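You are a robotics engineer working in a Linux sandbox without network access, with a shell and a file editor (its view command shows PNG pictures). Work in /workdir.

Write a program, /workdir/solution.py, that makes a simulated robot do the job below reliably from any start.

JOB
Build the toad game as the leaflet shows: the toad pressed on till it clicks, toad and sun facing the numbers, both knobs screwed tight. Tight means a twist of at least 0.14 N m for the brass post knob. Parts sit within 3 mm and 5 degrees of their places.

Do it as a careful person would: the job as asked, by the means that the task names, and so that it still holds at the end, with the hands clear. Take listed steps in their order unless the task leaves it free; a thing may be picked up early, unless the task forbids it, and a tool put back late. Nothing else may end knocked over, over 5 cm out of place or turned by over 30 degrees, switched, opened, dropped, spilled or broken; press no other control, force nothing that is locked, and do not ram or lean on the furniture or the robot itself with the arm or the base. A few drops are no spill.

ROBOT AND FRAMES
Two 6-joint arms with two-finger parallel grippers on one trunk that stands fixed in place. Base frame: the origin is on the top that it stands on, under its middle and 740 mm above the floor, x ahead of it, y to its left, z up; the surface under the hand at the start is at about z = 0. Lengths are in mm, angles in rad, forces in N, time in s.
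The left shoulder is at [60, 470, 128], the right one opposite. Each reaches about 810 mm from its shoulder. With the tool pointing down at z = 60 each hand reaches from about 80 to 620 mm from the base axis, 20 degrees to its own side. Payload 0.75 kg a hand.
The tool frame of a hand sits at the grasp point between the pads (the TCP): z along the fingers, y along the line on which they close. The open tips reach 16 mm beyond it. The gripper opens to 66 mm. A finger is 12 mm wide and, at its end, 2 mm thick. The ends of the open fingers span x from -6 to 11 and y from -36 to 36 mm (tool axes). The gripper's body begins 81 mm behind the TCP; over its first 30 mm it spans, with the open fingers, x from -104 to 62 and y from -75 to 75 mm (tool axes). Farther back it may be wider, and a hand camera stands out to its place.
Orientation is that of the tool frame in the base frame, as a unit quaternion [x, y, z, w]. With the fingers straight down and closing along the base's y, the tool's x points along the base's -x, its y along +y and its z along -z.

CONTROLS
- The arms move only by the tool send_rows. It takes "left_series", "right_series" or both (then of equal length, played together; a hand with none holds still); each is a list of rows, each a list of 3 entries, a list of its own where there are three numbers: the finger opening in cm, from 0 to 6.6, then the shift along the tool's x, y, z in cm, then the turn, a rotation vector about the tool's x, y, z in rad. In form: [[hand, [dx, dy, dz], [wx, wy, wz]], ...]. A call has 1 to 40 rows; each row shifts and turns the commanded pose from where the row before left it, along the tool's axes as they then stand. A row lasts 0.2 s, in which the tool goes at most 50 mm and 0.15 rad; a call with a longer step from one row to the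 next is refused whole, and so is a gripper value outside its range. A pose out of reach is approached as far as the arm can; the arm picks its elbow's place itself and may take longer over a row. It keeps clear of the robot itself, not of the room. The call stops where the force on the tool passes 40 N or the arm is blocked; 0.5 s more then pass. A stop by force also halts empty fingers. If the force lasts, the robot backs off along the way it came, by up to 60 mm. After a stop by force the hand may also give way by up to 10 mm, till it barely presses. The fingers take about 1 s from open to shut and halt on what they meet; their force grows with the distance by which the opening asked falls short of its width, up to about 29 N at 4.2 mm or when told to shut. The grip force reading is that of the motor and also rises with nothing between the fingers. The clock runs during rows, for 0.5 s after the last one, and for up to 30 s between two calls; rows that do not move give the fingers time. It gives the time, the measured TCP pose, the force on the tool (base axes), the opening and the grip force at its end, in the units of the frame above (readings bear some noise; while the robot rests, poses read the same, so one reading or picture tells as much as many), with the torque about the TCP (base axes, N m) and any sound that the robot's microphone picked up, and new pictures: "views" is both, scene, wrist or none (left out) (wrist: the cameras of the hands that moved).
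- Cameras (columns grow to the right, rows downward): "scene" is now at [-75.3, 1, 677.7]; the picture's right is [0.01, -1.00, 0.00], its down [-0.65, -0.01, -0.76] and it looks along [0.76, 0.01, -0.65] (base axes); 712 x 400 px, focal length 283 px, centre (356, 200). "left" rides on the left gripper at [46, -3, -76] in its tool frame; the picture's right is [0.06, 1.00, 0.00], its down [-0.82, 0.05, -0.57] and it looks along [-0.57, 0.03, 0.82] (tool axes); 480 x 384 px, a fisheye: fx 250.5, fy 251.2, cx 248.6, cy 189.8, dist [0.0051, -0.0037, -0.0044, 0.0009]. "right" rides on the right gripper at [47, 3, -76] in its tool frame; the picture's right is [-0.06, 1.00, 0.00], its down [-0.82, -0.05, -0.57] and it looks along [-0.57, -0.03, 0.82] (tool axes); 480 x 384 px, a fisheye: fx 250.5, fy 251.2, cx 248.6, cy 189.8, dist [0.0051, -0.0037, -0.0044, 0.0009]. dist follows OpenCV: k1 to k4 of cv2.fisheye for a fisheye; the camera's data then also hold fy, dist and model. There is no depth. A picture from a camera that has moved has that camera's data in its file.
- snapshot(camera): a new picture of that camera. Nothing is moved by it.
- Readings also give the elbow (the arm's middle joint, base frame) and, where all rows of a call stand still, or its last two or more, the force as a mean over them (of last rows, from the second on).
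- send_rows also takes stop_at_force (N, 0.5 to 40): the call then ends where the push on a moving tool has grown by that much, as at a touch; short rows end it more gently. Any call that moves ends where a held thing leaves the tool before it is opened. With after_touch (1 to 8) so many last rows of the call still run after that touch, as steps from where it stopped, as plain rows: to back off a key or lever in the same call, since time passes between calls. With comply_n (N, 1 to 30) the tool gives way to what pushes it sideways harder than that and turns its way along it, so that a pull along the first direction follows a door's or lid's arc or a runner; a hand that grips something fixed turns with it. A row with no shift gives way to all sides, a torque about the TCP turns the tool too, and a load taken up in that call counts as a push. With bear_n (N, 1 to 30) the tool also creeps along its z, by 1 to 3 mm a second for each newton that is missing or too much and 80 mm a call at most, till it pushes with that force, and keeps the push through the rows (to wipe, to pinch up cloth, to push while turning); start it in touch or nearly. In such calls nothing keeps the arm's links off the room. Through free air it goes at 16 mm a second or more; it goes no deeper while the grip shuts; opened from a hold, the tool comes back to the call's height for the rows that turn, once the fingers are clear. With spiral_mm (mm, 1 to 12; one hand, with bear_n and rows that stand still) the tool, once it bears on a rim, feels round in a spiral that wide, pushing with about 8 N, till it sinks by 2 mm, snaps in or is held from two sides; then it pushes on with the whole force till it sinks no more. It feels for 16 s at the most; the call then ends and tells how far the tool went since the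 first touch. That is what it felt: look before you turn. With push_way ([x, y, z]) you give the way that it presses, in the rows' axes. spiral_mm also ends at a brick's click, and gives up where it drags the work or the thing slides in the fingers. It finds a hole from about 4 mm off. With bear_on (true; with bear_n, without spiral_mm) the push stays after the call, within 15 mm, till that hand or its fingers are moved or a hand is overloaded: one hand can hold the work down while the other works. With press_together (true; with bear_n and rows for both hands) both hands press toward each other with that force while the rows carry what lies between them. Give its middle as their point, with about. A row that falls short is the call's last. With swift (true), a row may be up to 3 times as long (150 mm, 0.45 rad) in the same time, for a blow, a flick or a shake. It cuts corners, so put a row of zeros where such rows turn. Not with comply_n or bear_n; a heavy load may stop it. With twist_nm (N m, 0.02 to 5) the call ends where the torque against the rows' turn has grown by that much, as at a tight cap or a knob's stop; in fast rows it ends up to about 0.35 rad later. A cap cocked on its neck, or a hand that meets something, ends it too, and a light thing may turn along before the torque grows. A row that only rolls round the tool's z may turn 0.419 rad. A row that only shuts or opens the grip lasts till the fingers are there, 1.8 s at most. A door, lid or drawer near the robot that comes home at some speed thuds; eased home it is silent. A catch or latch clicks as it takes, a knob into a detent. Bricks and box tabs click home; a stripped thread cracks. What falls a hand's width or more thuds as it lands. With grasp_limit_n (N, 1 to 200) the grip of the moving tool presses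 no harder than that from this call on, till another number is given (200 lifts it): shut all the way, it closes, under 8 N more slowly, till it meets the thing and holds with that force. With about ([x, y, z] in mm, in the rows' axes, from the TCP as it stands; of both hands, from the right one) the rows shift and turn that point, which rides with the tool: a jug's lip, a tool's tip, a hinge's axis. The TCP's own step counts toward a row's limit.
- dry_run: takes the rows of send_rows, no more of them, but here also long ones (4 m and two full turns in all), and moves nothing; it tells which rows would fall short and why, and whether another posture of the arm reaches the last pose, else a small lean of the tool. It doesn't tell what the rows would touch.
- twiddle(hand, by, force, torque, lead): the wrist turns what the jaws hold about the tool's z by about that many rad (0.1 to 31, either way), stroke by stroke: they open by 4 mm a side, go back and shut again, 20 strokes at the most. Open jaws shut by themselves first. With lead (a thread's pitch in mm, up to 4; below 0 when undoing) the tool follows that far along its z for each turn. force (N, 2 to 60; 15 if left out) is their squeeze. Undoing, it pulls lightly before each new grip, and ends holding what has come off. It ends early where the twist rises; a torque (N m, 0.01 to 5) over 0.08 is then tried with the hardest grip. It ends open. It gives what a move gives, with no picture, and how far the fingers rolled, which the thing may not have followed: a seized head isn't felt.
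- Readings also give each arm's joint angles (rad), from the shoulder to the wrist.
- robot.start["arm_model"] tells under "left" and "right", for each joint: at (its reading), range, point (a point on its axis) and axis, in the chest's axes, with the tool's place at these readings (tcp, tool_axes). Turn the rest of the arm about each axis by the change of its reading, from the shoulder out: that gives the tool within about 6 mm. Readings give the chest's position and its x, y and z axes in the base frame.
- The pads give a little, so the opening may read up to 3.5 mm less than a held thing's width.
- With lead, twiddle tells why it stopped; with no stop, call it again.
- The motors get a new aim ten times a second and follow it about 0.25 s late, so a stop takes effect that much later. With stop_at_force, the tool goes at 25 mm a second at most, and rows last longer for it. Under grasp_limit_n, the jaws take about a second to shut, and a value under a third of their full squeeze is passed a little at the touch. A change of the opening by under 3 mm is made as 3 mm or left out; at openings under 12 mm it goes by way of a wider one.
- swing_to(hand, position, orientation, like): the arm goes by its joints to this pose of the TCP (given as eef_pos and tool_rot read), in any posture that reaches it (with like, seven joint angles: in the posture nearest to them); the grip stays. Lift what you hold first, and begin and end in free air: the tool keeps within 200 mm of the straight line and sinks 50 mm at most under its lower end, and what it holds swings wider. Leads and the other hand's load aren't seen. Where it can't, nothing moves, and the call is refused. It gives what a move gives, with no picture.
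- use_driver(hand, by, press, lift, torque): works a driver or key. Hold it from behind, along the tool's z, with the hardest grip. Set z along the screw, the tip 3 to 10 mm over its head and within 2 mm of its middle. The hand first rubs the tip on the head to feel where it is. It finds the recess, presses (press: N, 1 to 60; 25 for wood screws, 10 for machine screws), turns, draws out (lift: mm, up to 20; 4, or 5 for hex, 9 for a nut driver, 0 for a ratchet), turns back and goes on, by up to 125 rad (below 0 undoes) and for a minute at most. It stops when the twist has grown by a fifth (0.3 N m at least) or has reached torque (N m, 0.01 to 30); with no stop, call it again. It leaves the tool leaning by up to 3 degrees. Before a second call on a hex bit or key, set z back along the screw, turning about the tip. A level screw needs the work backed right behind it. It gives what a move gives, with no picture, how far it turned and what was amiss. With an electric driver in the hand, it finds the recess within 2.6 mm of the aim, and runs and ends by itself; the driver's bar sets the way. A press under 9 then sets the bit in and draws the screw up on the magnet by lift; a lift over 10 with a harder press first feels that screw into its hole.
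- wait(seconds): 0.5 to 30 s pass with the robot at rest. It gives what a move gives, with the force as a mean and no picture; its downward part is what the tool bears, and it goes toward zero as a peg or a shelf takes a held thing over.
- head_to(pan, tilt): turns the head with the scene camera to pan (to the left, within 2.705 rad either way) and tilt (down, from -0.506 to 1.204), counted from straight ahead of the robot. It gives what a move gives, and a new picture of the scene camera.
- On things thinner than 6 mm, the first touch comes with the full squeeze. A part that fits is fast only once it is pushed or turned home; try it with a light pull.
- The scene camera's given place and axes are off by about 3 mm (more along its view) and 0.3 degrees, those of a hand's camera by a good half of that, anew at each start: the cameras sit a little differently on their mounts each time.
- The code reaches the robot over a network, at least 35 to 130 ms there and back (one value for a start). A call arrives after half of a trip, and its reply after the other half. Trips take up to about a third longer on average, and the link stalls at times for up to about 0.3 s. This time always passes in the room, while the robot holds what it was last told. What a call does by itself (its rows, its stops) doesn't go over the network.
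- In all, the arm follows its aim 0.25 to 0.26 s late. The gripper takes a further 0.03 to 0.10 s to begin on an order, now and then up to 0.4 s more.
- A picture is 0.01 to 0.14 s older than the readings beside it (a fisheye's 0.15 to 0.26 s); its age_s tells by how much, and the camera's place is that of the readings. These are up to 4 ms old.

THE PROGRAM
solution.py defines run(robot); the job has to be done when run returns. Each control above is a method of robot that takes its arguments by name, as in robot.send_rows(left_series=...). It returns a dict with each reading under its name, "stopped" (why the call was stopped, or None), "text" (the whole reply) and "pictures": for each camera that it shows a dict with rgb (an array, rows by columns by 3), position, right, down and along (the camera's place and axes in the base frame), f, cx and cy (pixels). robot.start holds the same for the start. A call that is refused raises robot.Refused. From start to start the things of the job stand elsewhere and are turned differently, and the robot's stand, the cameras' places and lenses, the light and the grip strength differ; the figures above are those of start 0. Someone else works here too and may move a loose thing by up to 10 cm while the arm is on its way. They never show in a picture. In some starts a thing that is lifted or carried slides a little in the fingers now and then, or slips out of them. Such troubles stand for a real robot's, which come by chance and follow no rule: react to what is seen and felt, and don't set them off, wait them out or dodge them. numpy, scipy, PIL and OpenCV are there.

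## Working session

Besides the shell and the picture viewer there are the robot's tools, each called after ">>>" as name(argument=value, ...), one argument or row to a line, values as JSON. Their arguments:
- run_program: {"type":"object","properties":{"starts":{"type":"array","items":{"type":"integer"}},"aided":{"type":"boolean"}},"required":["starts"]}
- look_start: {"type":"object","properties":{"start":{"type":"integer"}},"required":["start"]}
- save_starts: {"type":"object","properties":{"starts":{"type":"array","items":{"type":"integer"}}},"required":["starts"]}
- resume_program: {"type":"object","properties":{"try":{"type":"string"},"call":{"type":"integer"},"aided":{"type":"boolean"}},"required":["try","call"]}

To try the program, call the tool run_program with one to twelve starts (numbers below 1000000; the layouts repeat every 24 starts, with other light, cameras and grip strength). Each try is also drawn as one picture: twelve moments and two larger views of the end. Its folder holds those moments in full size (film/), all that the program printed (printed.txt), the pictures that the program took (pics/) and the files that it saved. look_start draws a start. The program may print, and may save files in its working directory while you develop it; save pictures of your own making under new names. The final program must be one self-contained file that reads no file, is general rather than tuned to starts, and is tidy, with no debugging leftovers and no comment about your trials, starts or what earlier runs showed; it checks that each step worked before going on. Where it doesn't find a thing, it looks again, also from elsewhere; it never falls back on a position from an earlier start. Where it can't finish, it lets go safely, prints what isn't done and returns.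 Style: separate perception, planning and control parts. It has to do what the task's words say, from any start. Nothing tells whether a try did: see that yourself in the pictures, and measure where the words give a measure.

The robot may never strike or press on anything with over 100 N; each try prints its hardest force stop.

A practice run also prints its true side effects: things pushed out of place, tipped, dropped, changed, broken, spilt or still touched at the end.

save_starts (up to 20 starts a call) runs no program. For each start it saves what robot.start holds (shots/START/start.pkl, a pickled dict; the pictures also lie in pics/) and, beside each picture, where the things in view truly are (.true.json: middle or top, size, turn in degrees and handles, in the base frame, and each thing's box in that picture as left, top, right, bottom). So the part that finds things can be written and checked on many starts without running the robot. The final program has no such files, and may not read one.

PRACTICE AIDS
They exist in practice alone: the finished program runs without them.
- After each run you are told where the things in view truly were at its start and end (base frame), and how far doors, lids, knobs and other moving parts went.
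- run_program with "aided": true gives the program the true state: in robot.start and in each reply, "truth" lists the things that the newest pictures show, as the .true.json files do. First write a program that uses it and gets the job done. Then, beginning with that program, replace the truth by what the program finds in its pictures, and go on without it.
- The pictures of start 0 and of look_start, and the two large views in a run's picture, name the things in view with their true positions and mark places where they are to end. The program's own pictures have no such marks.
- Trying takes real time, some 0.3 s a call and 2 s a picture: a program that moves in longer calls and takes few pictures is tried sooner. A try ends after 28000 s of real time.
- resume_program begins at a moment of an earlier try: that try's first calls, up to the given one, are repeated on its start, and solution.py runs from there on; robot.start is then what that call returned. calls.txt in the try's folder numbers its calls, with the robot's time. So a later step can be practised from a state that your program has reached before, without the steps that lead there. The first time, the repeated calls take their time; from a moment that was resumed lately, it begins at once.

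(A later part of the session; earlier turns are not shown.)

```bash
cd /workdir; cat src/d_scene.py
```

```text
# How far a fit may move a thing: mm along and degrees about its own axes.
FLAT = ((30, 30, 0.02), (0.01, 0.01, 15))
SETTLED = ((2.5, 2.5, 0.02), (0.01, 0.01, 1.5))
SEATED = ((0.5, 0.5, 0.15), (0.15, 0.15, 0.25))
THREADED = ((0.15, 0.15, 1.5), 0.02)
RESTING, LEANING, FAST = (4.0, 5.0), (2.5, 2.0), (0.02, 0.02)
FURNITURE = ("cabinet", "board tray", "deck tray")
SMALL = ("toad", "wheel", "bridge", "knob")
# Ranges of x and y: the table, and where each small thing is looked for first.
TABLE = np.array([(120.0, 760.0), (-600.0, 600.0)])
HAUNTS = {"bridge": ((500, 740), (130, 520)), **dict.fromkeys(("toad", "wheel", "knob"), ((420, 720), (-550, -110)))}


@functools.cache
def lies_of(kind, fallen):
    """The poses in which a thing may lie on a spot: upright, or in any way."""
    shape = SHAPES[kind]
    stances = turns(EX, 15, -90, 90) if kind in RACKS else np.eye(4) if kind == "deck" else shape.stances()
    stances = stances if fallen or kind == "bridge" else np.eye(4)
    yaws = np.eye(4) if kind == "knob" and not fallen else turns(EZ, 10 if kind in SMALL else 5)
    return combos(slide(EZ, (0, DECK_REST_Z - TRAY_Z) if kind == "deck" else 0), shape.laid(combos(yaws, stances)))


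class Grip:
    """What carries a held thing: the pads of a hand, between which it may slide and turn a little."""
    PLAY = ((2.5, 0.5, 2.5), (1.2, 4.0, 1.2))

    def __init__(self, arm):
        self.arm, self.link, self.width = arm, Link(shift(*PAD)), arm.opening

    def renew(self):
        """From now on the thing may sit otherwise in the fingers than earlier views show it."""
        self.link = Link(self.link.T)

    @property
    def chain(self):
        return self.arm.chain + [self.link]

    @property
    def free(self):
        return {self.link: self.PLAY, **self.arm.free}


class Thing:
    """A thing of the job; its link leads from what carries it: the base, another thing or a grip."""

    def __init__(self, kind, T=np.eye(4), carrier=None):
        self.kind, self.shape = kind, SHAPES[kind]
        self.link, self.carrier, self.looseness = Link(T), carrier, SETTLED

    @property
    def chain(self):
        return ([] if self.carrier is None else self.carrier.chain) + [self.link]

    @property
    def T(self):
        return chain_pose(self.chain)

    @property
    def middle(self):
        return apply(self.T, self.shape.centre)

    @property
    def free(self):
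        return {self.link: self.looseness, **({} if self.carrier is None else self.carrier.free)}

    @property
    def held(self):
        return isinstance(self.carrier, Grip)

    @property
    def in_hand(self):
        """The pose of a held thing in the tool's frame."""
        return self.carrier.link.T @ self.link.T

    def as_now(self):
        """The thing as a picture shows it: if it is held, a twin that stays behind when the arm moves on."""
        if not self.held:
            return self
        twin = copy.copy(self)
        twin.carrier = copy.copy(self.carrier)
        twin.carrier.arm = copy.copy(self.carrier.arm)
        return twin

    def put(self, T):
        self.link.set(inv(chain_pose(self.chain[:-1])) @ T)

    def pass_to(self, carrier, looseness):
        T, self.carrier, self.looseness = self.T, carrier, looseness
        self.put(T)

    def pin(self, spot):
        """Takes the thing as built in on a spot."""
        self.carrier, self.looseness = spot.base, SEATED
        self.put(spot.T)
        self.link.pinned = True


class Spot:
    """A pose for a thing, which goes along with the thing that it is on."""

    def __init__(self, base, T):
        self.base, self.place = base, T if base is None else inv(base.T) @ T

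    @property
    def T(self):
        return self.place if self.base is None else self.base.T @ self.place

    def tool(self, thing, height, aside=np.zeros(3)):
        """The tool's pose that has a held thing at a height over this pose."""
        return self.T @ shift(*aside + height * EZ) @ inv(thing.in_hand)

    def misses(self, thing):
        """Where a thing's marks are, counted from where they should be."""
        marks = thing.shape.marks
        return min((apply(inv(self.T) @ thing.T @ S, marks) - marks for S in thing.shape.symmetries), key=norm)


def grid_poses(xs, ys, step):
    return combos(slide(EX, span(*xs, step)), slide(EY, span(*ys, step)))


class Scene:
    """What is known of the things on the table."""

    def __init__(self):
        self.things = []

    def all(self, *kinds):
        return [thing for thing in self.things if thing.kind in kinds]

    def one(self, kind):
        return self.all(kind)[0]

    def forget(self, thing):
        """Takes a thing as lost; its pose stays that at which it was last."""
        thing.pass_to(None, RESTING)
        self.things = [other for other in self.things if other is not thing]

    def balance(self, view):
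        """Takes the colour of the bare table as the picture's white, if enough of it shows."""
        points = grid_poses((100, 690), (-560, 560), 16)[:, :3, 3] + 0.5 * EZ
        colours = lookup(view.picture.rgb, view.pixels(points[view.in_sight(points)])).astype(float) + 2
        red, blue = np.log(colours[:, 0] / colours[:, 1]), np.log(colours[:, 2] / colours[:, 1])
        colours = colours[(np.abs(red - 0.11) < 0.14) & (np.abs(blue + 0.22) < 0.14) & (colours[:, 1] > 80)]
        if len(colours) >= 25:
            view.picture.white = np.median(colours / colours[:, 1:2], axis=0) * np.percentile(colours[:, 1], 60)

    @staticmethod
    def evidence(views, thing):
        """How well the views bear out a thing's pose: the shares of its edges and of its colours."""
        matches = [EdgeMatch(view, thing) for view in views]
        for match in matches:
            match.seek(2)
        shares, areas = np.transpose([view.colour_share(thing) for view in views])
        plain = thing.kind in ("leaflet", "board tray", "deck tray")
        return support(matches), 1.0 if plain else shares @ areas / (areas.sum() + 5)

    def locate(self, thing, views, poses, looseness=FLAT, keep=4):
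        """Puts a thing at the best of many poses (base frame), fitted to the views; returns the evidence for it."""
        for view in views:
            view.items = view.others(thing) + [thing.as_now()]
        trials = []
        for T in best_poses(views, thing, poses, keep):
            thing.put(T)
            fit([(view, thing) for view in views], {thing.link: looseness}, COARSE_FIT[1:])
            thing.link.accept(looseness)
            trials.append((self.evidence(views, thing), thing.link.home))
        evidence, T = max(trials, key=lambda trial: trial[0][0] + 0.6 * trial[0][1])
        thing.link.set(T)
        return evidence

    def find_in_hand(self, thing, views):
        """Finds a thing that may have slid or turned in the fingers: a little, by much, or also out of their plane."""
        start, trials = thing.link.T, []
        for mm, deg, step, twist in ((12, 30, 3, 0), (30, 90, 3, 0), (9, 30, 6, 42))[:2 + (thing.kind in SMALL)]:
            spins = turns(EZ, 7 * deg / 30, -deg, deg) if thing.kind == "toad" and not twist else np.eye(4)
            slides = combos(slide(EX, span(-mm, mm, 3)), slide(EZ, span(-mm, mm, 3)), turns(EY, step, -deg, deg),
                            turns(EX, 7, -twist, twist), turns(EZ, 14, -twist, twist))
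            edges, _ = self.locate(thing, views, combos(chain_pose(thing.carrier.chain), slides, start, spins), (1.5, 2.0))
            trials.append((edges, thing.link.T))
            if edges > 0.55:
                break
        thing.link.set(max(trials, key=lambda trial: trial[0])[1])

    def find_near(self, thing, view):
        """Finds a large thing again that may have been moved: a little, or else by much; returns whether it was found."""
        start = thing.T
        for mm, deg, step in ((30, 15, 6), (130, 70, 8)):
            if self.locate(thing, [view], combos(start, grid_poses((-mm, mm), (-mm, mm), step), turns(EZ, step / 2, -deg, deg)))[0] > 0.55:
                return True
        thing.put(start)
        return False

    def ground(self, points):
        """The height of the flat surface that lies on top at each point, and the thing that it belongs to."""
        heights, owners = np.zeros(len(points)), np.full(len(points), None)
        for thing in self.all(*FURNITURE, "deck"):
            local, slab = apply(inv(thing.T), points), thing.shape.solids[0].corners
            top = thing.T[2, 3] + slab[:, 2].max()
            over = np.all(np.abs(local[:, :2]) < slab[:, :2].max(0), axis=1) & (heights < top) & (not thing.held)
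            heights[over], owners[over] = top, thing
        return heights, owners

    def spots(self, xs, ys, step, without=()):
        """Points of the ground within a rectangle on which nothing known stands."""
        points = grid_poses(xs, ys, step)[:, :3, 3]
        points[:, 2] = self.ground(points)[0]
        for thing in self.things:
            if thing not in without:
                points = points[thing.shape.depth(apply(inv(thing.T), points + 9 * EZ)) > 2]
        return points

    def perches(self, thing):
        """Poses off the ground in which a lost thing may be: about where it was last, or in or on its places."""
        step, centre = next(step for step in STEPS if step.kind == thing.kind), thing.shape.centre
        seeds = np.vstack([thing.T[None], combos(self.one(step.base).T, step.places, slide(EZ, span(0, step.lips[0], 4)))])
        return combos(grid_poses((-12, 12), (-12, 12), 6), seeds, shift(*centre), turns(EX, 8, -24, 24), turns(EY, 6, -18, 18),
                      turns(EZ, 6, -12, 12), shift(*-centre))

    def search(self, thing, views, spots, fallen):
        """Looks for a thing at many spots, in each way that it may lie; if it is found, it joins the scene."""
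        colour = collections.Counter(thing.shape.skin_colour).most_common(1)[0][0]
        middles, hints, last = spots + min(thing.shape.centre[2], 12) * EZ, np.zeros(len(spots)), thing.T
        for view in views:
            near = cv2.dilate(view.picture.colour_map(colour), np.ones((25, 25) if thing.kind == "bridge" else (7, 7), np.uint8))
            hints += lookup(near, view.pixels(middles)) * view.in_sight(middles)
        lies = lies_of(thing.kind, fallen)
        spots = spots[np.argsort(-hints)[:min(np.sum(hints > 0.4), 600000 // len(lies))]]
        trials = []
        for poses in [combos([pose(position=spot) for spot in spots], lies)][:len(spots)] + ([self.perches(thing)] if fallen else []):
            edges, colours = self.locate(thing, views, poses, RESTING, keep=10)
            trials += [(edges + 0.6 * colours, thing.T)] if edges > 0.62 and colours > 0.45 else []
        thing.put(max(trials, key=lambda trial: trial[0])[1] if trials else last)
        if trials:
            self.set_down(thing)
            self.things.append(thing)
        for view in views:
            view.items = view.others(thing) + ([thing] if trials else [])
        return bool(trials)

    def set_down(self, thing):
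        """Lets a thing rest on what lies under it: quite flat, if it nearly is."""
        heights, owners = self.ground(thing.middle[None])
        level = tilt_of(thing.T) < 3 * DEG and abs(thing.T[2, 3] - heights[0]) < 2.5
        if level:
            thing.put(flat(*thing.T[:2, 3], yaw_of(thing.T), heights[0]))
        thing.pass_to(owners[0], SETTLED if level else LEANING)

    def find_large_things(self, view):
        """Finds the cabinet, the deck, the trays and the leaflet in a view of the whole table."""
        def find(kind, *factors):
            thing = Thing(kind)
            edges, colours = self.locate(thing, [view], combos(*factors), keep=6)
            if edges < 0.55 or colours < 0.35:
                raise Trouble(f"the {kind} was not found")
            self.things.append(thing)
            return thing

        self.things = []
        find("cabinet", grid_poses((380, 640), (-160, 160), 9), turns(EZ, 5))
        deck = find("deck", grid_poses((360, 600), (-450, -150), 8), turns(EZ, 5), shift(z=DECK_REST_Z))
        tray = find("deck tray", deck.T, grid_poses((-12, 12), (-68, -32), 4), turns(EZ, 2, -6, 6), shift(z=-DECK_REST_Z))
        deck.pass_to(tray, SETTLED)
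        find("leaflet", grid_poses((130, 260), (-220, 220), 7), turns(EZ, 3, 60, 120))
        tray = find("full board tray", grid_poses((420, 600), (180, 440), 7), turns(EZ, 4, 40, 140))
        tray.kind, tray.shape = "board tray", SHAPES["board tray"]
        boards = [Thing(kind, shift(0, y, TRAY_Z), tray) for kind, ys in RACKS.items() for y in ys]
        self.things += boards
        view.items += boards

    @staticmethod
    def orient(view, landmark, link, reach_deg):
        """Turns a link of the view's camera, which may be off by some degrees, till a landmark fits."""
        camera, start, trials = view.T, link.T, []
        pan, roll = span(-reach_deg, reach_deg, 0.6) * DEG, span(-reach_deg, reach_deg, 1.5) * DEG
        poses = combos(camera, turn(EX, pan), turn(EY, pan), turn(EZ, roll), inv(camera) @ landmark.T)
        before = chain_pose(view.chain[:view.chain.index(link)])
        for T in best_poses([view], landmark, poses, keep=4, blur=2.2):
            link.T = inv(before) @ landmark.T @ inv(T) @ before @ start
            trials.append((support(fit([(view, landmark)], {link: (15, reach_deg)}, COARSE_FIT)), link.T))
            link.T = start
        quality, link.T = max(trials, key=lambda trial: trial[0])
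        return quality

    def sightings(self, views, reach=520):
        """The pairs of a view and a thing that lies near enough before its camera."""
        pairs = []
        for view in views:
            for thing in (item for item in view.items if isinstance(item, Thing) and item.kind != "leaflet"):
                local = apply(inv(view.T), thing.middle)
                near = view.picture.lens is None or norm(local) < min(reach, 12 * thing.shape.radius)
                if near and local[2] > -thing.shape.radius:
                    pairs.append((view, thing))
        return pairs

    def refine(self, views, spreads=FINE_FIT, loose=()):
        """Fits the cameras and the things in sight to the views; `loose` frees more links, or frees them more."""
        sightings, free = self.sightings(views), {}
        for owner in [*views, *(thing for _, thing in sightings)]:
            free.update(owner.free)
        matches = fit(sightings, {**free, **dict(loose)}, spreads)
        for _, thing in sightings:
            for link, looseness in thing.free.items():
                link.accept(looseness)
        return matches
```

```bash
cd /workdir; cat src/e_kinematics.py src/f_planner.py
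```

```text
# =============================================================================
# PLANNING: kinematics, clearance and paths
# =============================================================================
def balls_along(start, end, radius):
    count = math.ceil(norm(np.subtract(end, start)) / (1.1 * radius)) + 1
    return [(*centre, radius) for centre in np.linspace(start, end, count)]


UPPER_BALLS = np.array(balls_along((0, 0, 70), (0, 0, 260), 25) + balls_along((10, 0, 295), UPPER_ARM, 38))
FOREARM_BALLS = np.array(balls_along((0, 0, 30), (0, 0, 60), 38) + balls_along((0, 0, 90), (0, 0, 180), 25)
                         + balls_along((0, 0, 210), (0, 0, 300), 38))
BODY_BALLS = np.array(balls_along((0, 0, -170), (0, 0, -130), 38) + balls_along((3, -52, -97), (3, 52, -97), 29)
                      + [(-78, 0, -126, 34), (-48, 0, -126, 22), (50, 0, -79, 17), (32, 0, -82, 13)])
FINGER_BALLS = np.array([(x, 0.1 * (14 - z) + radius, z, radius) for z, xs, radius in (
    (14, (-4, 0.5, 5, 9.5), 1.8), (10, (-4, 1, 6, 10.5), 2.0), (5, (-3.5, 1.5, 6.5, 11), 2.5), (-1, (-3, 4.5, 12), 3.2),
    (-8, (-3, 4.5, 12), 4.0), (-16, (-5, 4, 13), 5.0), (-26, (-7, 4, 15), 6.2), (-38, (-10, 3, 16), 7.8),
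    (-52, (-14, 3, 21), 9.5), (-68, (-7, 12), 11.5)) for x in xs])


def finger_balls(opening):
    return np.vstack([(FINGER_BALLS + (0, opening / 2, 0, 0)) * (1, side, 1, 1) for side in SIGNS])


@functools.cache
def shape_balls(shape):
    """Points of a shape's skin and edges, far enough apart to be few."""
    points = np.vstack([shape.corners, shape.point, shape.skin])
    _, first = np.unique(np.round(points / max(7.0, shape.radius / 7)), axis=0, return_index=True)
    return np.c_[points[first], np.zeros(len(first))]


class Figure:
    """An arm as balls: links and body with a safety margin, fingers at an opening, and what they hold."""
    LINK_MARGIN, BODY_MARGIN = 8.0, 3.0

    def __init__(self, linkage, opening, load=None, grip=None):
        self.linkage = linkage
        hand = [BODY_BALLS + (0, 0, 0, self.BODY_MARGIN), finger_balls(opening)]
        if load is not None:
            balls = shape_balls(load)
            hand.append(np.c_[apply(grip, balls[:, :3]), balls[:, 3]])
        margin = (0, 0, 0, self.LINK_MARGIN)
        self.groups = {1: UPPER_BALLS + margin, 2: FOREARM_BALLS + margin, 6: np.vstack(hand)}
        self.radii = np.concatenate([balls[:, 3] for balls in self.groups.values()])

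    def centres(self, q):
        frames = self.linkage.frames(q)
        return np.concatenate([apply(frames[k], balls[:, :3]) for k, balls in self.groups.items()], axis=-2)


class Obstacles:
    """The table, shapes at poses as their boxes, and balls."""
    FAR = 40.0

    def __init__(self, placed, balls=None):
        self.groups = [(inv(T), shape, inv(shape.box_poses)) for shape, T in placed]
        self.balls = balls

    def gaps(self, centres, radii):
        """The free space round each ball, told up to FAR."""
        points, radii = centres.reshape(-1, 3), np.broadcast_to(radii, centres.shape[:-1]).ravel()
        gaps = np.minimum(points[:, 2] - radii, self.FAR)
        for back, shape, box_backs in self.groups:
            local = apply(back, points)
            outside = np.maximum(np.maximum(shape.low - local, local - shape.high), 0)
            near = np.flatnonzero(np.linalg.norm(outside, axis=1) - radii < gaps)
            if len(near):
                beyond = np.abs(apply(box_backs, local[near])) - shape.box_halves[:, None]
                distance = np.linalg.norm(np.maximum(beyond, 0), axis=2) + np.minimum(beyond.max(2), 0)
                gaps[near] = np.minimum(gaps[near], distance.min(0) - radii[near])
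        if self.balls is not None:
            gaps = np.minimum(gaps, (cdist(points, self.balls[:, :3]) - self.balls[:, 3]).min(1) - radii)
        return gaps.reshape(centres.shape[:-1])

    def floor(self, points):
        """The height of the highest surface over or under each point."""
        heights = np.zeros(len(points))
        for back, shape, _ in self.groups:
            tops = apply(back, np.c_[points[:, :2], np.full(len(points), 400.0)])
            for solid in shape.solids:
                enter, leave = solid.crossing(tops, -back[None, :3, 2])
                local = tops - enter[:, None] * back[:3, 2]
                met = enter < leave
                for x, y, radius, _, _ in shape.holes:
                    met &= np.hypot(local[:, 0] - x, local[:, 1] - y) > radius
                heights[met] = np.maximum(heights[met], 400 - enter[met])
        return heights

    def clearance(self, figure, qs):
        """The least free space round the figure in each posture; -inf for one that is nan or has the wrist over the shoulder."""
        qs = np.atleast_2d(qs)
        least = np.full(len(qs), -np.inf)
        valid = np.flatnonzero(np.isfinite(qs).all(1) & (Linkage.outreach(qs) > 70))
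        for k in range(0, len(valid), 64):
            batch = valid[k:k + 64]
            least[batch] = self.gaps(figure.centres(qs[batch]), figure.radii).min(1)
        return least


def joint_distance(a, b):
    """About how far the arm's farthest point travels between two postures."""
    return np.linalg.norm((a - b) * JOINT_WEIGHT, axis=-1)


def joint_line(a, b, spacing=10.0):
    return np.linspace(a, b, math.ceil(joint_distance(a, b) / spacing) + 2)


def plan_path(figure, obstacles, start, goal, margin=16.0, rounds=400):
    """Postures from start to goal between which straight joint moves are free; None if none are found.

    The margin fades in from what the two ends have themselves.
    """
    at_start, at_goal = np.minimum(obstacles.clearance(figure, np.array([start, goal])) - 1.0, margin)

    def free(a, b):
        line = joint_line(a, b)
        needed = np.minimum(margin, np.minimum(at_start + 0.12 * joint_distance(line, start), at_goal + 0.12 * joint_distance(line, goal)))
        return all(np.all(obstacles.clearance(figure, line[k::step]) >= needed[k::step]) for k, step in ((2, 4), (0, 4), (1, 2)))

    def raised(q):
        postures = figure.linkage.joints(np.array([moved(figure.linkage.tool(q), h * EZ) for h in (40, 80, 130)]))
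        return [p for p in (*postures, q - (0, 0.12, 0, 0, 0, 0), q - (0, 0.3, 0, 0, 0, 0)) if np.isfinite(p).all()]

    if free(start, goal):
        return [start, goal]
    random = np.random.default_rng(0)
    trees = [[[start]], [[goal]]]
    seeds = [q for pair in itertools.zip_longest(raised(start), raised(goal)) for q in pair if q is not None]
    for k in range(rounds):
        spread = np.array([0.3, 0.25, 0.3, 0.4, 0.3, 0.5]) * (1 + k / 100)
        sample = start + random.random() * (goal - start) + spread * random.normal(size=6) - (0, 0.25, 0, 0, 0, 0)
        sample = seeds[k] if k < len(seeds) else np.clip(sample, JOINT_LOW, JOINT_HIGH)
        if obstacles.clearance(figure, sample)[0] < min(margin, max(at_start, at_goal)):
            continue
        branches = []
        for tree in trees:
            nearest = sorted(tree, key=lambda branch: joint_distance(branch[-1], sample))[:2]
            branches.append(next((branch + [sample] for branch in nearest if free(branch[-1], sample)), None))
            tree += [branches[-1]] if branches[-1] else []
        if all(branches):
            path, k = branches[0] + branches[1][-2::-1], 0
            while k < len(path) - 2:
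                if free(path[k], path[k + 2]):
                    del path[k + 1]
                else:
                    k += 1
            return path
    return None
def edge_information(view, item):
    """What a view would tell of an item's pose: 6 x 6, for shifts and for turns times its radius."""
    index, extent = view.edges(item)
    shape = item.shape
    sight = shape.point[index] - apply(inv(item.T), view.T[:3, 3])
    across = unit(np.cross(shape.direction[index], sight))
    rows = np.c_[across, np.cross(shape.point[index] - shape.centre, across) / shape.radius]
    rows *= view.picture.focal[0] / np.linalg.norm(sight, axis=1)[:, None]
    return rows.T @ (rows * extent[:, None]) / 10


POST_OPENING, POST_RISE, BACK_OFF, LIFT = 44.0, 55.0, 50.0, 25.0


def glide(A, B, swing=None, spacing=12.0):
    """Upright poses from A to B; the yaw changes by `swing`, or else the short way."""
    swing = wrap(yaw_of(B) - yaw_of(A)) if swing is None else swing
    count = math.ceil(max(norm(B[:2, 3] - A[:2, 3]), 170 * abs(swing)) / spacing) + 1
    poses = turn(EZ, yaw_of(A) + np.linspace(0, swing, count))
    poses[:, :2, 3] = np.linspace(A[:2, 3], B[:2, 3], count)
    return poses


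def leading(flags):
    """How many of the flags along the last axis are true before the first false one."""
    return np.cumprod(flags, axis=-1).sum(-1)


class Planner:
    """Chooses postures, paths and grasps for the arms among the things of the scene."""
    GAZE, PULL_COST = 17 * DEG, 3.0

    def __init__(self, scene, arms):
        self.scene, self.arms = scene, arms

    def other(self, arm):
        return self.arms[arm is self.arms[0]]

    def obstacles(self, arm=None, without=(), later=()):
        """What stands on the table; with an arm, also the other arm and its load, now and in later postures."""
        placed = [(thing.shape, thing.T) for thing in self.scene.things if not thing.held and thing not in without]
        if arm is None:
            return Obstacles(placed)
        other = self.other(arm)
        figure = other.figure(without)
        return Obstacles(placed, np.vstack([np.c_[figure.centres(q), figure.radii] for q in (other.posture, *later)]))

    def path(self, arm, goal):
        figure, obstacles = arm.figure(), self.obstacles(arm)
        return plan_path(figure, obstacles, arm.posture, goal) if obstacles.clearance(figure, goal)[0] > -2 else None

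    def rise(self, arm):
        """By how much a hand has to go straight up for what it holds to be clear."""
        heights, obstacles = span(LIFT, 85, 5), self.obstacles()
        load = apply(arm.load.T, shape_balls(arm.load.shape)[:, :3])
        gaps = obstacles.gaps(load + heights[:, None, None] * EZ, 0.0).min(1)
        return heights[np.argmax(np.minimum(gaps, 7))]

    def roll_room(self, arm, thing, opening):
        """How far a hand that is round a thing can turn back, and on, about its own axis."""
        angles = span(0, 5.6, 0.1)[:, None] * [-1, 1]
        postures = np.tile(arm.posture_for(moved(arm.T, 12 * EZ)), (angles.size, 1))
        postures[:, 5] += arm.linkage.signs[5] * angles.T.ravel()
        free = self.obstacles(arm, [thing]).clearance(Figure(arm.linkage, opening), postures) > 6
        return 0.1 * np.maximum(leading((free & (np.abs(postures[:, 5]) < 2.65)).reshape(2, -1)[:, 1:]), 1)

    def gazes(self, arm, target, distances, lowest_deg, later=()):
        """Postures, clear of everything, in which the hand's camera has a point in the open part of its picture."""
        cameras = combos(pose(position=target), turns(EZ, 24), turns(EY, 13, 90 + lowest_deg, 180), turns(EZ, 30),
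                         slide(-EZ, distances), turn(EX, -self.GAZE))
        postures = arm.linkage.joints(cameras @ inv(arm.mount.T))
        postures = postures[np.isfinite(postures).all(1) & (np.abs(postures[:, 3]) < 1.5)]
        postures = postures[np.random.default_rng(0).permutation(len(postures))[:500]]
        return postures[self.obstacles(arm, later=later).clearance(arm.figure(), postures) > 22]

    def viewpoint(self, arm, things, distances, lowest_deg, unlike=(), known=0.0, tries=30):
        """The posture from which the arm's camera tells most of some things, with a bonus for differing from others."""
        postures = self.gazes(arm, np.mean([thing.middle for thing in things], axis=0), distances, lowest_deg)
        if not len(postures):
            return None
        costs = joint_distance(postures, arm.posture) / 500
        if len(unlike):
            costs = -np.min([np.linalg.norm(postures - q, axis=1) for q in unlike], axis=0) * 3
        order = np.argsort(costs[:4 * tries])[:tries]
        items = self.scene.things + self.other(arm).items()

        def gain(posture):
            view = View(arm.picture, [Link(arm.linkage.tool(posture)), arm.mount], items, arm.blind())
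            return np.mean([np.linalg.slogdet(np.eye(6) + known + edge_information(view, thing))[1] for thing in things]) / 2

        return postures[max(order, key=lambda k: gain(postures[k]) - costs[k])]

    def watch_post(self, arm, thing, target, later=(), known=0.0):
        """The posture from which the arm's camera adds most to what is known of a thing and of what lies round a point."""
        near = 85 + thing.shape.radius * 0.7
        choices = (self.gazes(arm, target, near + np.add(extra, (0, 30, 70)), 15, later) for extra in (0, 90, 180))
        postures = next((choice for choice in choices if len(choice) > 3), np.zeros((0, 6)))
        postures = postures[np.argsort(joint_distance(postures[:150], arm.posture))[:60]]
        items = self.scene.things + self.other(arm).items()

        def gain(posture):
            view = View(arm.picture, [Link(arm.linkage.tool(posture)), arm.mount], items, arm.blind())
            blur = np.trace(np.linalg.inv(np.eye(6) + known + edge_information(view, thing)))
            return -math.log(blur) - joint_distance(posture, arm.posture) / 700

        return max(postures, key=gain, default=None)

    def outlook(self, arm, points):
        """The posture from which the arm's camera sees most of many points of the ground."""
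        postures = self.gazes(arm, points.mean(0), (210, 260, 310), 50)[:24]
        items = self.scene.things + self.other(arm).items()

        def seen(posture):
            view = View(arm.picture, [Link(arm.linkage.tool(posture)), arm.mount], items, arm.blind())
            return np.mean(view.shows_well(points)) - joint_distance(posture, arm.posture) / 8000

        return max(postures, key=seen, default=None)

    def press_post(self, toad):
        """The arm, and the tool's pose on the toad, with which the fingertips best press on its back."""
        tools = pinches(shift(z=44), (90, 270), (-30, -20, 20, 30)) @ shift(z=-7)
        tools, obstacles, options = tools[tools[:, 1, 2] < 0], self.obstacles(without=[toad]), []
        for arm in self.arms:
            postures = arm.linkage.joints(np.array([toad.T @ shift(z=height) @ tools for height in (0, 35)]))
            usable = np.isfinite(postures).all(axis=(0, 2)) & (obstacles.clearance(Figure(arm.linkage, 24), postures[0]) > 4)
            costs = strain(postures).max(0) + joint_distance(postures[0], arm.posture) / 200
            options += [(cost, arm, tool) for cost, tool in zip(costs[usable], tools[usable])]
        if not options:
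            raise Trouble("no hand gets at the toad's back")
        return min(options, key=lambda option: option[0])[1:]

    def free_spot(self, arm):
        """The nearest spot of the bare table on which an arm can set its load down."""
        poses = combos(grid_poses(*TABLE, 25), arm.load.shape.laid(pose(arm.load.T[:3, :3])[None]))
        postures = arm.linkage.joints(moved(poses, LIFT * EZ) @ inv(arm.load.in_hand))
        merits = np.minimum(self.obstacles(arm).clearance(arm.figure(), postures), 12) - joint_distance(postures, arm.posture) / 1000
        return Spot(None, poses[np.argmax(np.nan_to_num(merits, nan=-np.inf))])

    def work_site(self):
        """Where the arms reach all of the cabinet: between the trays, its back to the robot, as near as there is room."""
        y = np.mean([tray.T[1, 3] for tray in self.scene.all("board tray", "deck tray")])
        poses = np.array([flat(x, y, math.pi / 2) for x in span(430, 470, 5)])
        return poses[np.argmax(np.r_[self.crowding(poses[:-1]) <= 12, True])]

    def crowding(self, poses):
        """For poses of the cabinet: how far it would push into the trays, and three times that for other things."""
        worst = np.zeros(len(poses))
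        for thing in self.scene.things:
            if thing.kind != "cabinet" and thing.carrier is None:
                tray = thing.kind in FURNITURE
                points = apply(thing.T, shape_balls(thing.shape)[:, :3] if thing.kind in SMALL else thing.shape.point[::3])
                points = points[(points[:, 2] < STUD_Z) & (np.abs(points[:, 1] - poses[0, 1, 3]) < 300)]
                if len(points):
                    inside = np.min(SHAPES["cabinet"].high[:2] - np.abs(apply(inv(poses), points)[..., :2]), axis=2).max(1)
                    worst += np.maximum(inside + 2, 0) if tray else 3 * np.maximum(inside + 8, 0)
        return worst

    def cabinet_tracks(self, goal):
        """Tracks along which the cabinet may slide to a goal: to a spot with room, round there, and on; by their cost."""
        start, options = self.scene.one("cabinet").T, []
        short = wrap(yaw_of(goal) - yaw_of(start))
        swings = (short, short - math.copysign(2 * math.pi, short))[:1 + (abs(short) > 140 * DEG)]
        for swing, spot in itertools.product(swings, [start, goal, *grid_poses((0, 120), (-45, 45), 15) @ goal]):
            first, last = (flat(*spot[:2, 3], yaw_of(T)) for T in (start, goal))
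            track = np.vstack([glide(start, first), glide(first, last, swing)[1:], glide(last, goal)[1:]])
            options.append((self.crowding(track[::2]).max() + 0.25 * len(track) + 0.03 * spot[0, 3], track))
        return sorted(options, key=lambda option: option[0])

    def post_grips(self, track):
        """Grips on two posts, one for each arm, with which the cabinet can go farthest along a track; and how far."""
        cabinet, choices = self.scene.one("cabinet"), []
        grips = pinches([shift(*post, POST_Z - 20) for post in POSTS], (0, 90, 180, 270), (0, 20, -20, 35, -35))
        carried = [thing for thing in self.scene.things if cabinet.link in thing.chain]
        others, own = self.obstacles(without=carried), Obstacles([(thing.shape, track[0] @ inv(cabinet.T) @ thing.T) for thing in carried])
        for arm in self.arms:
            figure, tools = Figure(arm.linkage, POST_OPENING), track[None] @ grips[:, None]
            postures, above = (arm.linkage.joints(moved(tools, height * EZ)) for height in (0, POST_RISE))
            steady = np.abs(np.diff(postures, axis=1, prepend=postures[:, :1])).max(2) < 0.35
            steady[:, 0] &= np.minimum(own.clearance(figure, postures[:, 0]), own.clearance(figure, above[:, 0])) > 3
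            counts = leading(steady & np.isfinite(above).all(2))
            counts = [leading(others.clearance(figure, q[:count]) > 6) for q, count in zip(postures, counts)]
            choices.append([(count, grip, figure.centres(q[:count]), figure.radii) for count, grip, q in zip(counts, grips, postures) if count > 1])
        best, most = (0, None), 0
        pairs = sorted(itertools.product(*choices), key=lambda pair: -min(pair[0][0], pair[1][0]))
        for (count_a, grip_a, balls_a, radii), (count_b, grip_b, balls_b, _) in pairs:
            lean = 0.5 * (grip_a[2, 2] + grip_b[2, 2] + 2) / (1 - math.cos(20 * DEG))
            if min(count_a, count_b) - lean > most and norm(grip_a[:2, 3] - grip_b[:2, 3]) > 100:
                count = leading([np.min(cdist(a, b) - radii - radii[:, None]) > 12 for a, b in zip(balls_a, balls_b)])
                if count - lean > most:
                    best, most = (count, (grip_a, grip_b)), count - lean
        return best

    def pulls_along(self, track):
        """The pulls, each a stretch and its grips, that take the cabinet along a track; None if it would get stuck."""
        count, grips = self.post_grips(track)
        if count == len(track):
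            return [(track, grips)]
        later = self.pulls_along(track[count - 1:]) if count > 3 else None
        return later and [(track[:count], grips), *later]

    def next_pull(self, goal):
        """The first pull on the cabinet's best way to a goal."""
        best, least = None, math.inf
        for cost, track in self.cabinet_tracks(goal):
            if cost + self.PULL_COST * (best is not None and len(best) - 1) > least:
                break
            pulls = self.pulls_along(track)
            if pulls and cost + self.PULL_COST * len(pulls) < least:
                best, least = pulls, cost + self.PULL_COST * len(pulls)
        if best is None:
            raise Trouble("there is no way to slide the cabinet to its place")
        return best[0]
```

```bash
cd /workdir; cat src/g_routes.py
```

```text
Grasp = collections.namedtuple("Grasp", "pose width gape cost")
Hold = collections.namedtuple("Hold", "arm grasp cost")
Route = collections.namedtuple("Route", "cost hold way target taker", defaults=[None])


def pinches(places, yaws_deg, tilts_deg):
    """Tool poses that pinch from above at places: the line of closing is y turned by a yaw, and the hand leans about it."""
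    return combos(places, turn(EZ, np.multiply(yaws_deg, DEG)), turn(EY, math.pi + np.multiply(tilts_deg, DEG)), shift(*-PAD))


def board_pinches(shape):
    """Pinches on a board's faces, along its upper and lower edge, and across it for when it lies flat."""
    yaws = (0, 180)[:3 - len(shape.symmetries)]
    reach = shape.high[0] - 17
    for x in np.linspace(-reach, reach, 9):
        top = 200 - shape.hit(np.array([x, 0, 200.0]), -EZ[None])[0]
        yield pinches(shift(x, 0, top - 12), yaws, span(-75, 75, 15)), 6.0, 20.0, abs(x) / 80
        yield pinches(shift(x, 0, 12), yaws, span(90, 270, 30)), 6.0, 20.0, abs(x) / 80 + 1
        if top < 56 and abs(x) < 1 or top < 41:
            for face in SIGNS:
                lying = shift(x, 4.5 * face, top / 2) @ turn(EX, -face * math.pi / 2)
                yield pinches(lying, yaws, (0, 20, -20)), top, 16.0, abs(x) / 40 + 2


def part_pinches(kind):
    """Families of pinches on a thing: poses, width, spare opening, cost."""
    if kind == "deck":
        for z, cost in ((17.2, 0), (19, 1.5)):
            yield pinches(shift(0, 30, z), (0, 180), span(-30, 30, 7.5)), 14.0, 18.0, cost
    elif kind == "toad":
        for z, cost in ((11.5, 0), (14, 0.3)):
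            for skew in (0, 12, -12, 24, -24):
                yield pinches(shift(z=z), (90 + skew, 270 + skew), span(-40, 40, 10)), 45.2, 20.0, cost + abs(skew) / 8
    elif kind == "wheel":
        for z, roll, cost in ((11, 0, 0), (13, 0, 0.5), (15, 0, 1.5), (14, 12, 2.5), (14, -12, 2.5)):
            yield pinches(shift(z=z) @ turn(EX, roll * DEG), 0, span(-40, 40, 10)), 21.6, 18.0, cost
        yield pinches(shift(z=WHEEL_HUB_Z) @ turn(EX, math.pi / 4) @ shift(z=11), (0, 180), span(-20, 20, 10)), 2.8, 13.0, 2
    elif kind == "knob":
        for z, spare, cost in ((9.5, 16, 0), (11.5, 16, 0.5), (13.5, 9, 3), (15, 9, 6)):
            yield pinches(shift(z=z), 0, span(-50, 50, 10)) @ shift(PAD[0]), 25.4, spare, cost
        yield pinches(shift(z=5), 0, span(60, 300, 30)), 25.4, 16.0, 2
        yield pinches(shift(z=9.3) @ turn(EX, math.pi / 2), (0, 180), (0, 30, -30)), 18.7, 16.0, 3
    elif kind == "bridge":
        yield pinches(shift(z=33), 0, span(-50, 50, 10)), 11.8, 18.0, 0
        for roll in (15, -15, 28, -28, 40, -40):
            yield pinches(shift(z=33) @ turn(EX, roll * DEG), 0, span(-30, 30, 15)), 12.0, 18.0, (roll / 15) ** 2
        for side, back in itertools.product(SIGNS, (2.5, 5.5)):
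            foot = shift(26 * side, 0, 6.4)
            yield combos(foot, turns(EY, 20), pinches(shift(z=back), 0, 0)), 14.7, 16.0, 1.5 + back / 5
            yield combos(foot, turns(EZ, 45, -45, 45), turns(EX, 15, -150, 150), pinches(shift(z=back), 90, 0)), 14.7, 14.0, 1.5 + back / 5
    else:
        yield from board_pinches(SHAPES[kind])


@functools.cache
def grasps_of(kind):
    """The ways to take a thing, but for its symmetries, in which the open hand gets to it untouched."""
    grasps, shape = [], SHAPES[kind]
    for poses, width, spare, cost in part_pinches(kind):
        gape = min(width + spare, OPEN)
        balls = np.vstack([BODY_BALLS, finger_balls(width + (8 if kind == "toad" else 3))])
        for T in poses:
            if min(np.min(shape.depth(apply(T @ shift(z=-back), balls[:, :3])) - balls[:, 3]) for back in (0, 10, 20)) > -0.5:
                grasps.append(Grasp(T, width, gape, cost))
    return grasps


def strain(postures):
    """How awkward postures are: near the joints' ends, or stretched out."""
    room = np.minimum(postures - JOINT_LOW, JOINT_HIGH - postures)
    return np.sum(np.exp(-room / 0.12), axis=-1) + 3 * np.exp(-room[..., 2] / 0.25)


def awkwardness(kind, grasp):
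    """How ill a grasp suits the fitting of an upright thing."""
    lever, lean = norm(apply(grasp.pose, PAD)[:2]), math.acos(np.clip(-grasp.pose[2, 2], -1, 1))
    if kind == "knob":
        return 0.0 if lean < 7 * DEG and norm(apply(grasp.pose, PAD * EZ)[:2]) < 3 else math.inf
    return lever / 12 * (kind != "deck") + (lean / (25 * DEG)) ** 2


class Router:
    """Finds the cheapest way of a thing to its goal: in one hand, by way of a resting place, or from hand to hand."""
    REST_COST, HANDOVER_COST, DETOUR_COST = 7.0, 7.0, 14.0

    def __init__(self, planner, thing, goal, depth):
        self.planner, self.thing, self.goal, self.depth = planner, thing, goal, depth
        self.arms, self.obstacles = planner.arms, planner.obstacles(without=[thing])
        self.grasps = list(grasps_of(thing.kind))
        if thing.held:
            width = thing.carrier.width
            self.grasps.append(Grasp(inv(thing.in_hand), width, min(width + 14, OPEN), 0.0))
        self.poses = np.array([grasp.pose for grasp in self.grasps])
        self.symmetries = np.array(thing.shape.symmetries)
        self.takes = np.array([grasp.cost for grasp in self.grasps])
        self.retakes = np.where(np.arange(len(self.grasps)) < len(grasps_of(thing.kind)), self.takes, np.inf)

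    def holds(self, T, rise, checked=True):
        """For the thing at a pose, by arm and grasp: what it costs to be there, and which symmetry does best."""
        tools = combos(T, self.symmetries, self.poses)
        gapes = np.tile([grasp.gape for grasp in self.grasps], len(self.symmetries))
        costs = np.full((2, len(tools)), np.inf)
        down = np.flatnonzero(tools[:, 2, 2] < -0.4)
        stages = np.array([tools[down], tools[down] @ shift(z=-BACK_OFF), moved(tools[down], rise * EZ)])
        for arm, cost in zip(self.arms, costs):
            postures = arm.linkage.joints(stages)
            sound = np.abs(postures - postures[0]).max(axis=(0, 2)) < 0.8
            cost[down[sound]] = strain(postures[:, sound]).max(0) + 2 * (1 + tools[down[sound], 2, 2])
            for gape in set(gapes[down[sound]]) if checked else ():
                figure, mine = Figure(arm.linkage, gape), sound & (gapes[down] == gape)
                gaps = self.obstacles.gaps(figure.centres(postures[0, mine]), figure.radii)
                tips = figure.radii < 2.6
                gap = np.minimum(gaps[:, tips].min(1) + 0.5, gaps[:, ~tips].min(1))
                gap[gap > 0] = np.minimum(gap[gap > 0], self.obstacles.clearance(figure, postures[1, mine][gap > 0]) - 2)
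                cost[down[mine]] += np.where(gap > 1, 5 * np.exp(-gap / 2.5), np.inf)
        costs = costs.reshape(2, len(self.symmetries), -1)
        return costs.min(1), costs.argmin(1)

    def hold(self, a, g, symmetry=0, cost=0.0):
        grasp = self.grasps[g]
        return Hold(self.arms[a], grasp._replace(pose=self.symmetries[symmetry] @ grasp.pose), cost)

    def rests(self):
        """Upright poses on flat ground with room all round."""
        shape, scene = self.thing.shape, self.planner.scene
        if self.thing.kind not in SMALL:
            return []
        spots = np.vstack([scene.spots(*area, without=[self.thing]) for area in (((290, 620), (-400, 400), 15), ((340, 560), (-190, 190), 5))])
        radius = np.linalg.norm(shape.corners[:, :2], axis=1).max()
        rims = spots[:, None] + np.c_[np.vstack([ring(radius + extra, 12) for extra in (-radius / 2, 5, 9, 13)]), np.zeros(48)]
        level = np.abs(self.obstacles.floor(rims.reshape(-1, 3)).reshape(-1, 4, 12) - spots[:, 2:, None]).max(2) < 1
        room, chosen = leading(level), []
        for spot in spots[sorted(np.flatnonzero(room > 1), key=lambda k: abs(spots[k, 1]) + spots[k, 0] - 15 * room[k])]:
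            if all(norm(spot - other) > 10 + 0.12 * abs(spot[1]) + 24 * (spot[2] < 30) for other in chosen):
                chosen.append(spot)
        yaws = np.eye(4) if self.thing.kind == "knob" else turns(EZ, 45, 0, 359 / min(len(shape.symmetries), 2))
        return [T for spot in chosen[:70] for T in combos(pose(position=spot), yaws)]

    def by_rest(self, starts, ends):
        """By arm and grasp: the cost of going on by way of a resting place, and that place."""
        def onward(T, checked):
            costs, symmetries = self.holds(T, LIFT, checked)
            return costs + self.REST_COST + np.min(costs + self.retakes + ends), symmetries

        best, places = np.full(ends.shape, np.inf), np.zeros((*ends.shape, 4, 4))
        hopes = [(np.min(starts + onward(T, False)[0]), T) for T in self.rests()]
        for hope, T in sorted(hopes, key=lambda pair: pair[0])[:60]:
            if hope >= np.min(starts + best):
                break
            costs, symmetries = onward(T, True)
            better = costs < best
            best[better], places[better] = costs[better], T @ self.symmetries[symmetries[better]]
        return best, places

    def apart(self, giver, taker):
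        """Whether two hands can hold the thing together, and each can back off."""
        def balls(grasp):
            hand = np.vstack([BODY_BALLS, finger_balls(grasp.gape), finger_balls(grasp.width)[:16]])
            return apply(grasp.pose, hand[:, :3]), hand[:, 3], grasp.pose[:3, 2]

        (a, radii, way_a), (b, _, way_b) = balls(giver), balls(taker)
        needed = (radii + np.minimum(radii, 7))[:, None] + radii + np.minimum(radii, 7)
        return all(np.all(cdist(a - back_a * way_a, b - back_b * way_b) > needed) for back_a, back_b in ((0, 0), (25, 0), (0, 25)))

    def meeting(self, giver, taker):
        """The cost and the pose at which the thing best passes from one hold to the other."""
        spins = np.array([pose(R) for R in Rotation.random(500, random_state=0).as_matrix()])
        spots = [shift(x, y, z) for x in (390, 470) for y in (-90, 0, 90) for z in (200, 270)]
        poses = combos(spots, np.vstack([turns(EZ, 10), spins]), shift(*-self.thing.shape.centre))
        costs, postures, figures = np.zeros(len(poses)), [], []
        for hold in (giver, taker):
            tools = poses @ hold.grasp.pose
            q = hold.arm.linkage.joints(np.array([tools, tools @ shift(z=-BACK_OFF)]))
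            sound = np.abs(q[0] - q[1]).max(1) < 0.6
            costs += np.where(sound, strain(q).max(0) + 1.5 * (1 + tools[:, 2, 2]) + 0.4 * np.abs(q[0, :, 3]), np.inf)
            postures.append(q)
            figures.append(Figure(hold.arm.linkage, hold.grasp.gape, self.thing.shape, inv(hold.grasp.pose)))
        costs += poses[:, 2, 3] / 200
        for k in np.argsort(costs)[:40]:
            if costs[k] < np.inf and all(self.obstacles.clearance(figure, q[:, k]).min() > 25 for figure, q in zip(figures, postures)):
                a, b = (figure.centres(q[0, k])[:len(UPPER_BALLS) + len(FOREARM_BALLS)] for figure, q in zip(figures, postures))
                if cdist(a, b).min() > 110:
                    return costs[k] / 2, poses[k]
        return np.inf, None

    def by_handover(self, starts, symmetries, ends):
        pairs = [(starts[a, i] + ends[1 - a, j], a, i, j) for a in (0, 1)
                 for i in np.flatnonzero(starts[a] < np.inf) for j in np.flatnonzero(ends[1 - a] < np.inf)]
        best, tried = Route(np.inf, None, None, None), 0
        for cost, a, i, j in sorted(pairs)[:6000]:
            if cost + self.HANDOVER_COST + 2 > best.cost or tried > 30:
                break
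            giver = self.hold(a, i, symmetries[a, i])
            for taker in (self.hold(1 - a, j, k) for k in range(0, len(self.symmetries), len(self.symmetries) // 9 + 1)):
                if self.apart(giver.grasp, taker.grasp):
                    tried += 1
                    extra, T = self.meeting(giver, taker)
                    if cost + self.HANDOVER_COST + extra < best.cost:
                        best = Route(cost + self.HANDOVER_COST + extra, giver, "hand over", T, taker)
        return best

    def route(self, last_way=None):
        """The hold to begin with and what to do with it next: fit the thing, rest it or hand it over."""
        thing = self.thing
        if thing.held:
            starts, symmetries = np.full((2, len(self.grasps)), np.inf), np.zeros((2, len(self.grasps)), int)
            starts[self.arms.index(thing.carrier.arm), -1] = 0
        else:
            starts, symmetries = self.holds(thing.T, LIFT)
            starts += self.takes
        ends, turned = self.holds(self.goal, self.depth + 15)
        ends += [awkwardness(thing.kind, grasp) for grasp in self.grasps]

        def cheapest(way, costs, targets):
            a, g = np.unravel_index(np.argmin(starts + costs), costs.shape)
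            return Route(starts[a, g] + costs[a, g], self.hold(a, g, symmetries[a, g]), way, targets[a, g])

        routes = [cheapest("fit", ends, self.goal @ self.symmetries[turned])]
        if routes[0].cost > starts.min() + ends.min() + self.REST_COST:
            leans = np.array([1 + grasp.pose[2, 2] for grasp in self.grasps])
            detours = np.minimum(ends, self.DETOUR_COST + 4 * leans + np.minimum(ends.min(1, keepdims=True), self.DETOUR_COST))
            routes.append(cheapest("rest", *self.by_rest(starts, detours)))
            routes.append(self.by_handover(starts, symmetries, (ends if last_way == "hand over" else detours) + self.retakes))
        best = min(routes, key=lambda route: route.cost)
        if best.cost == np.inf:
            raise Trouble(f"there is no way to bring the {thing.kind} to its place")
        return best

    def cost(self):
        try:
            return self.route().cost
        except Trouble:
            return math.inf
```

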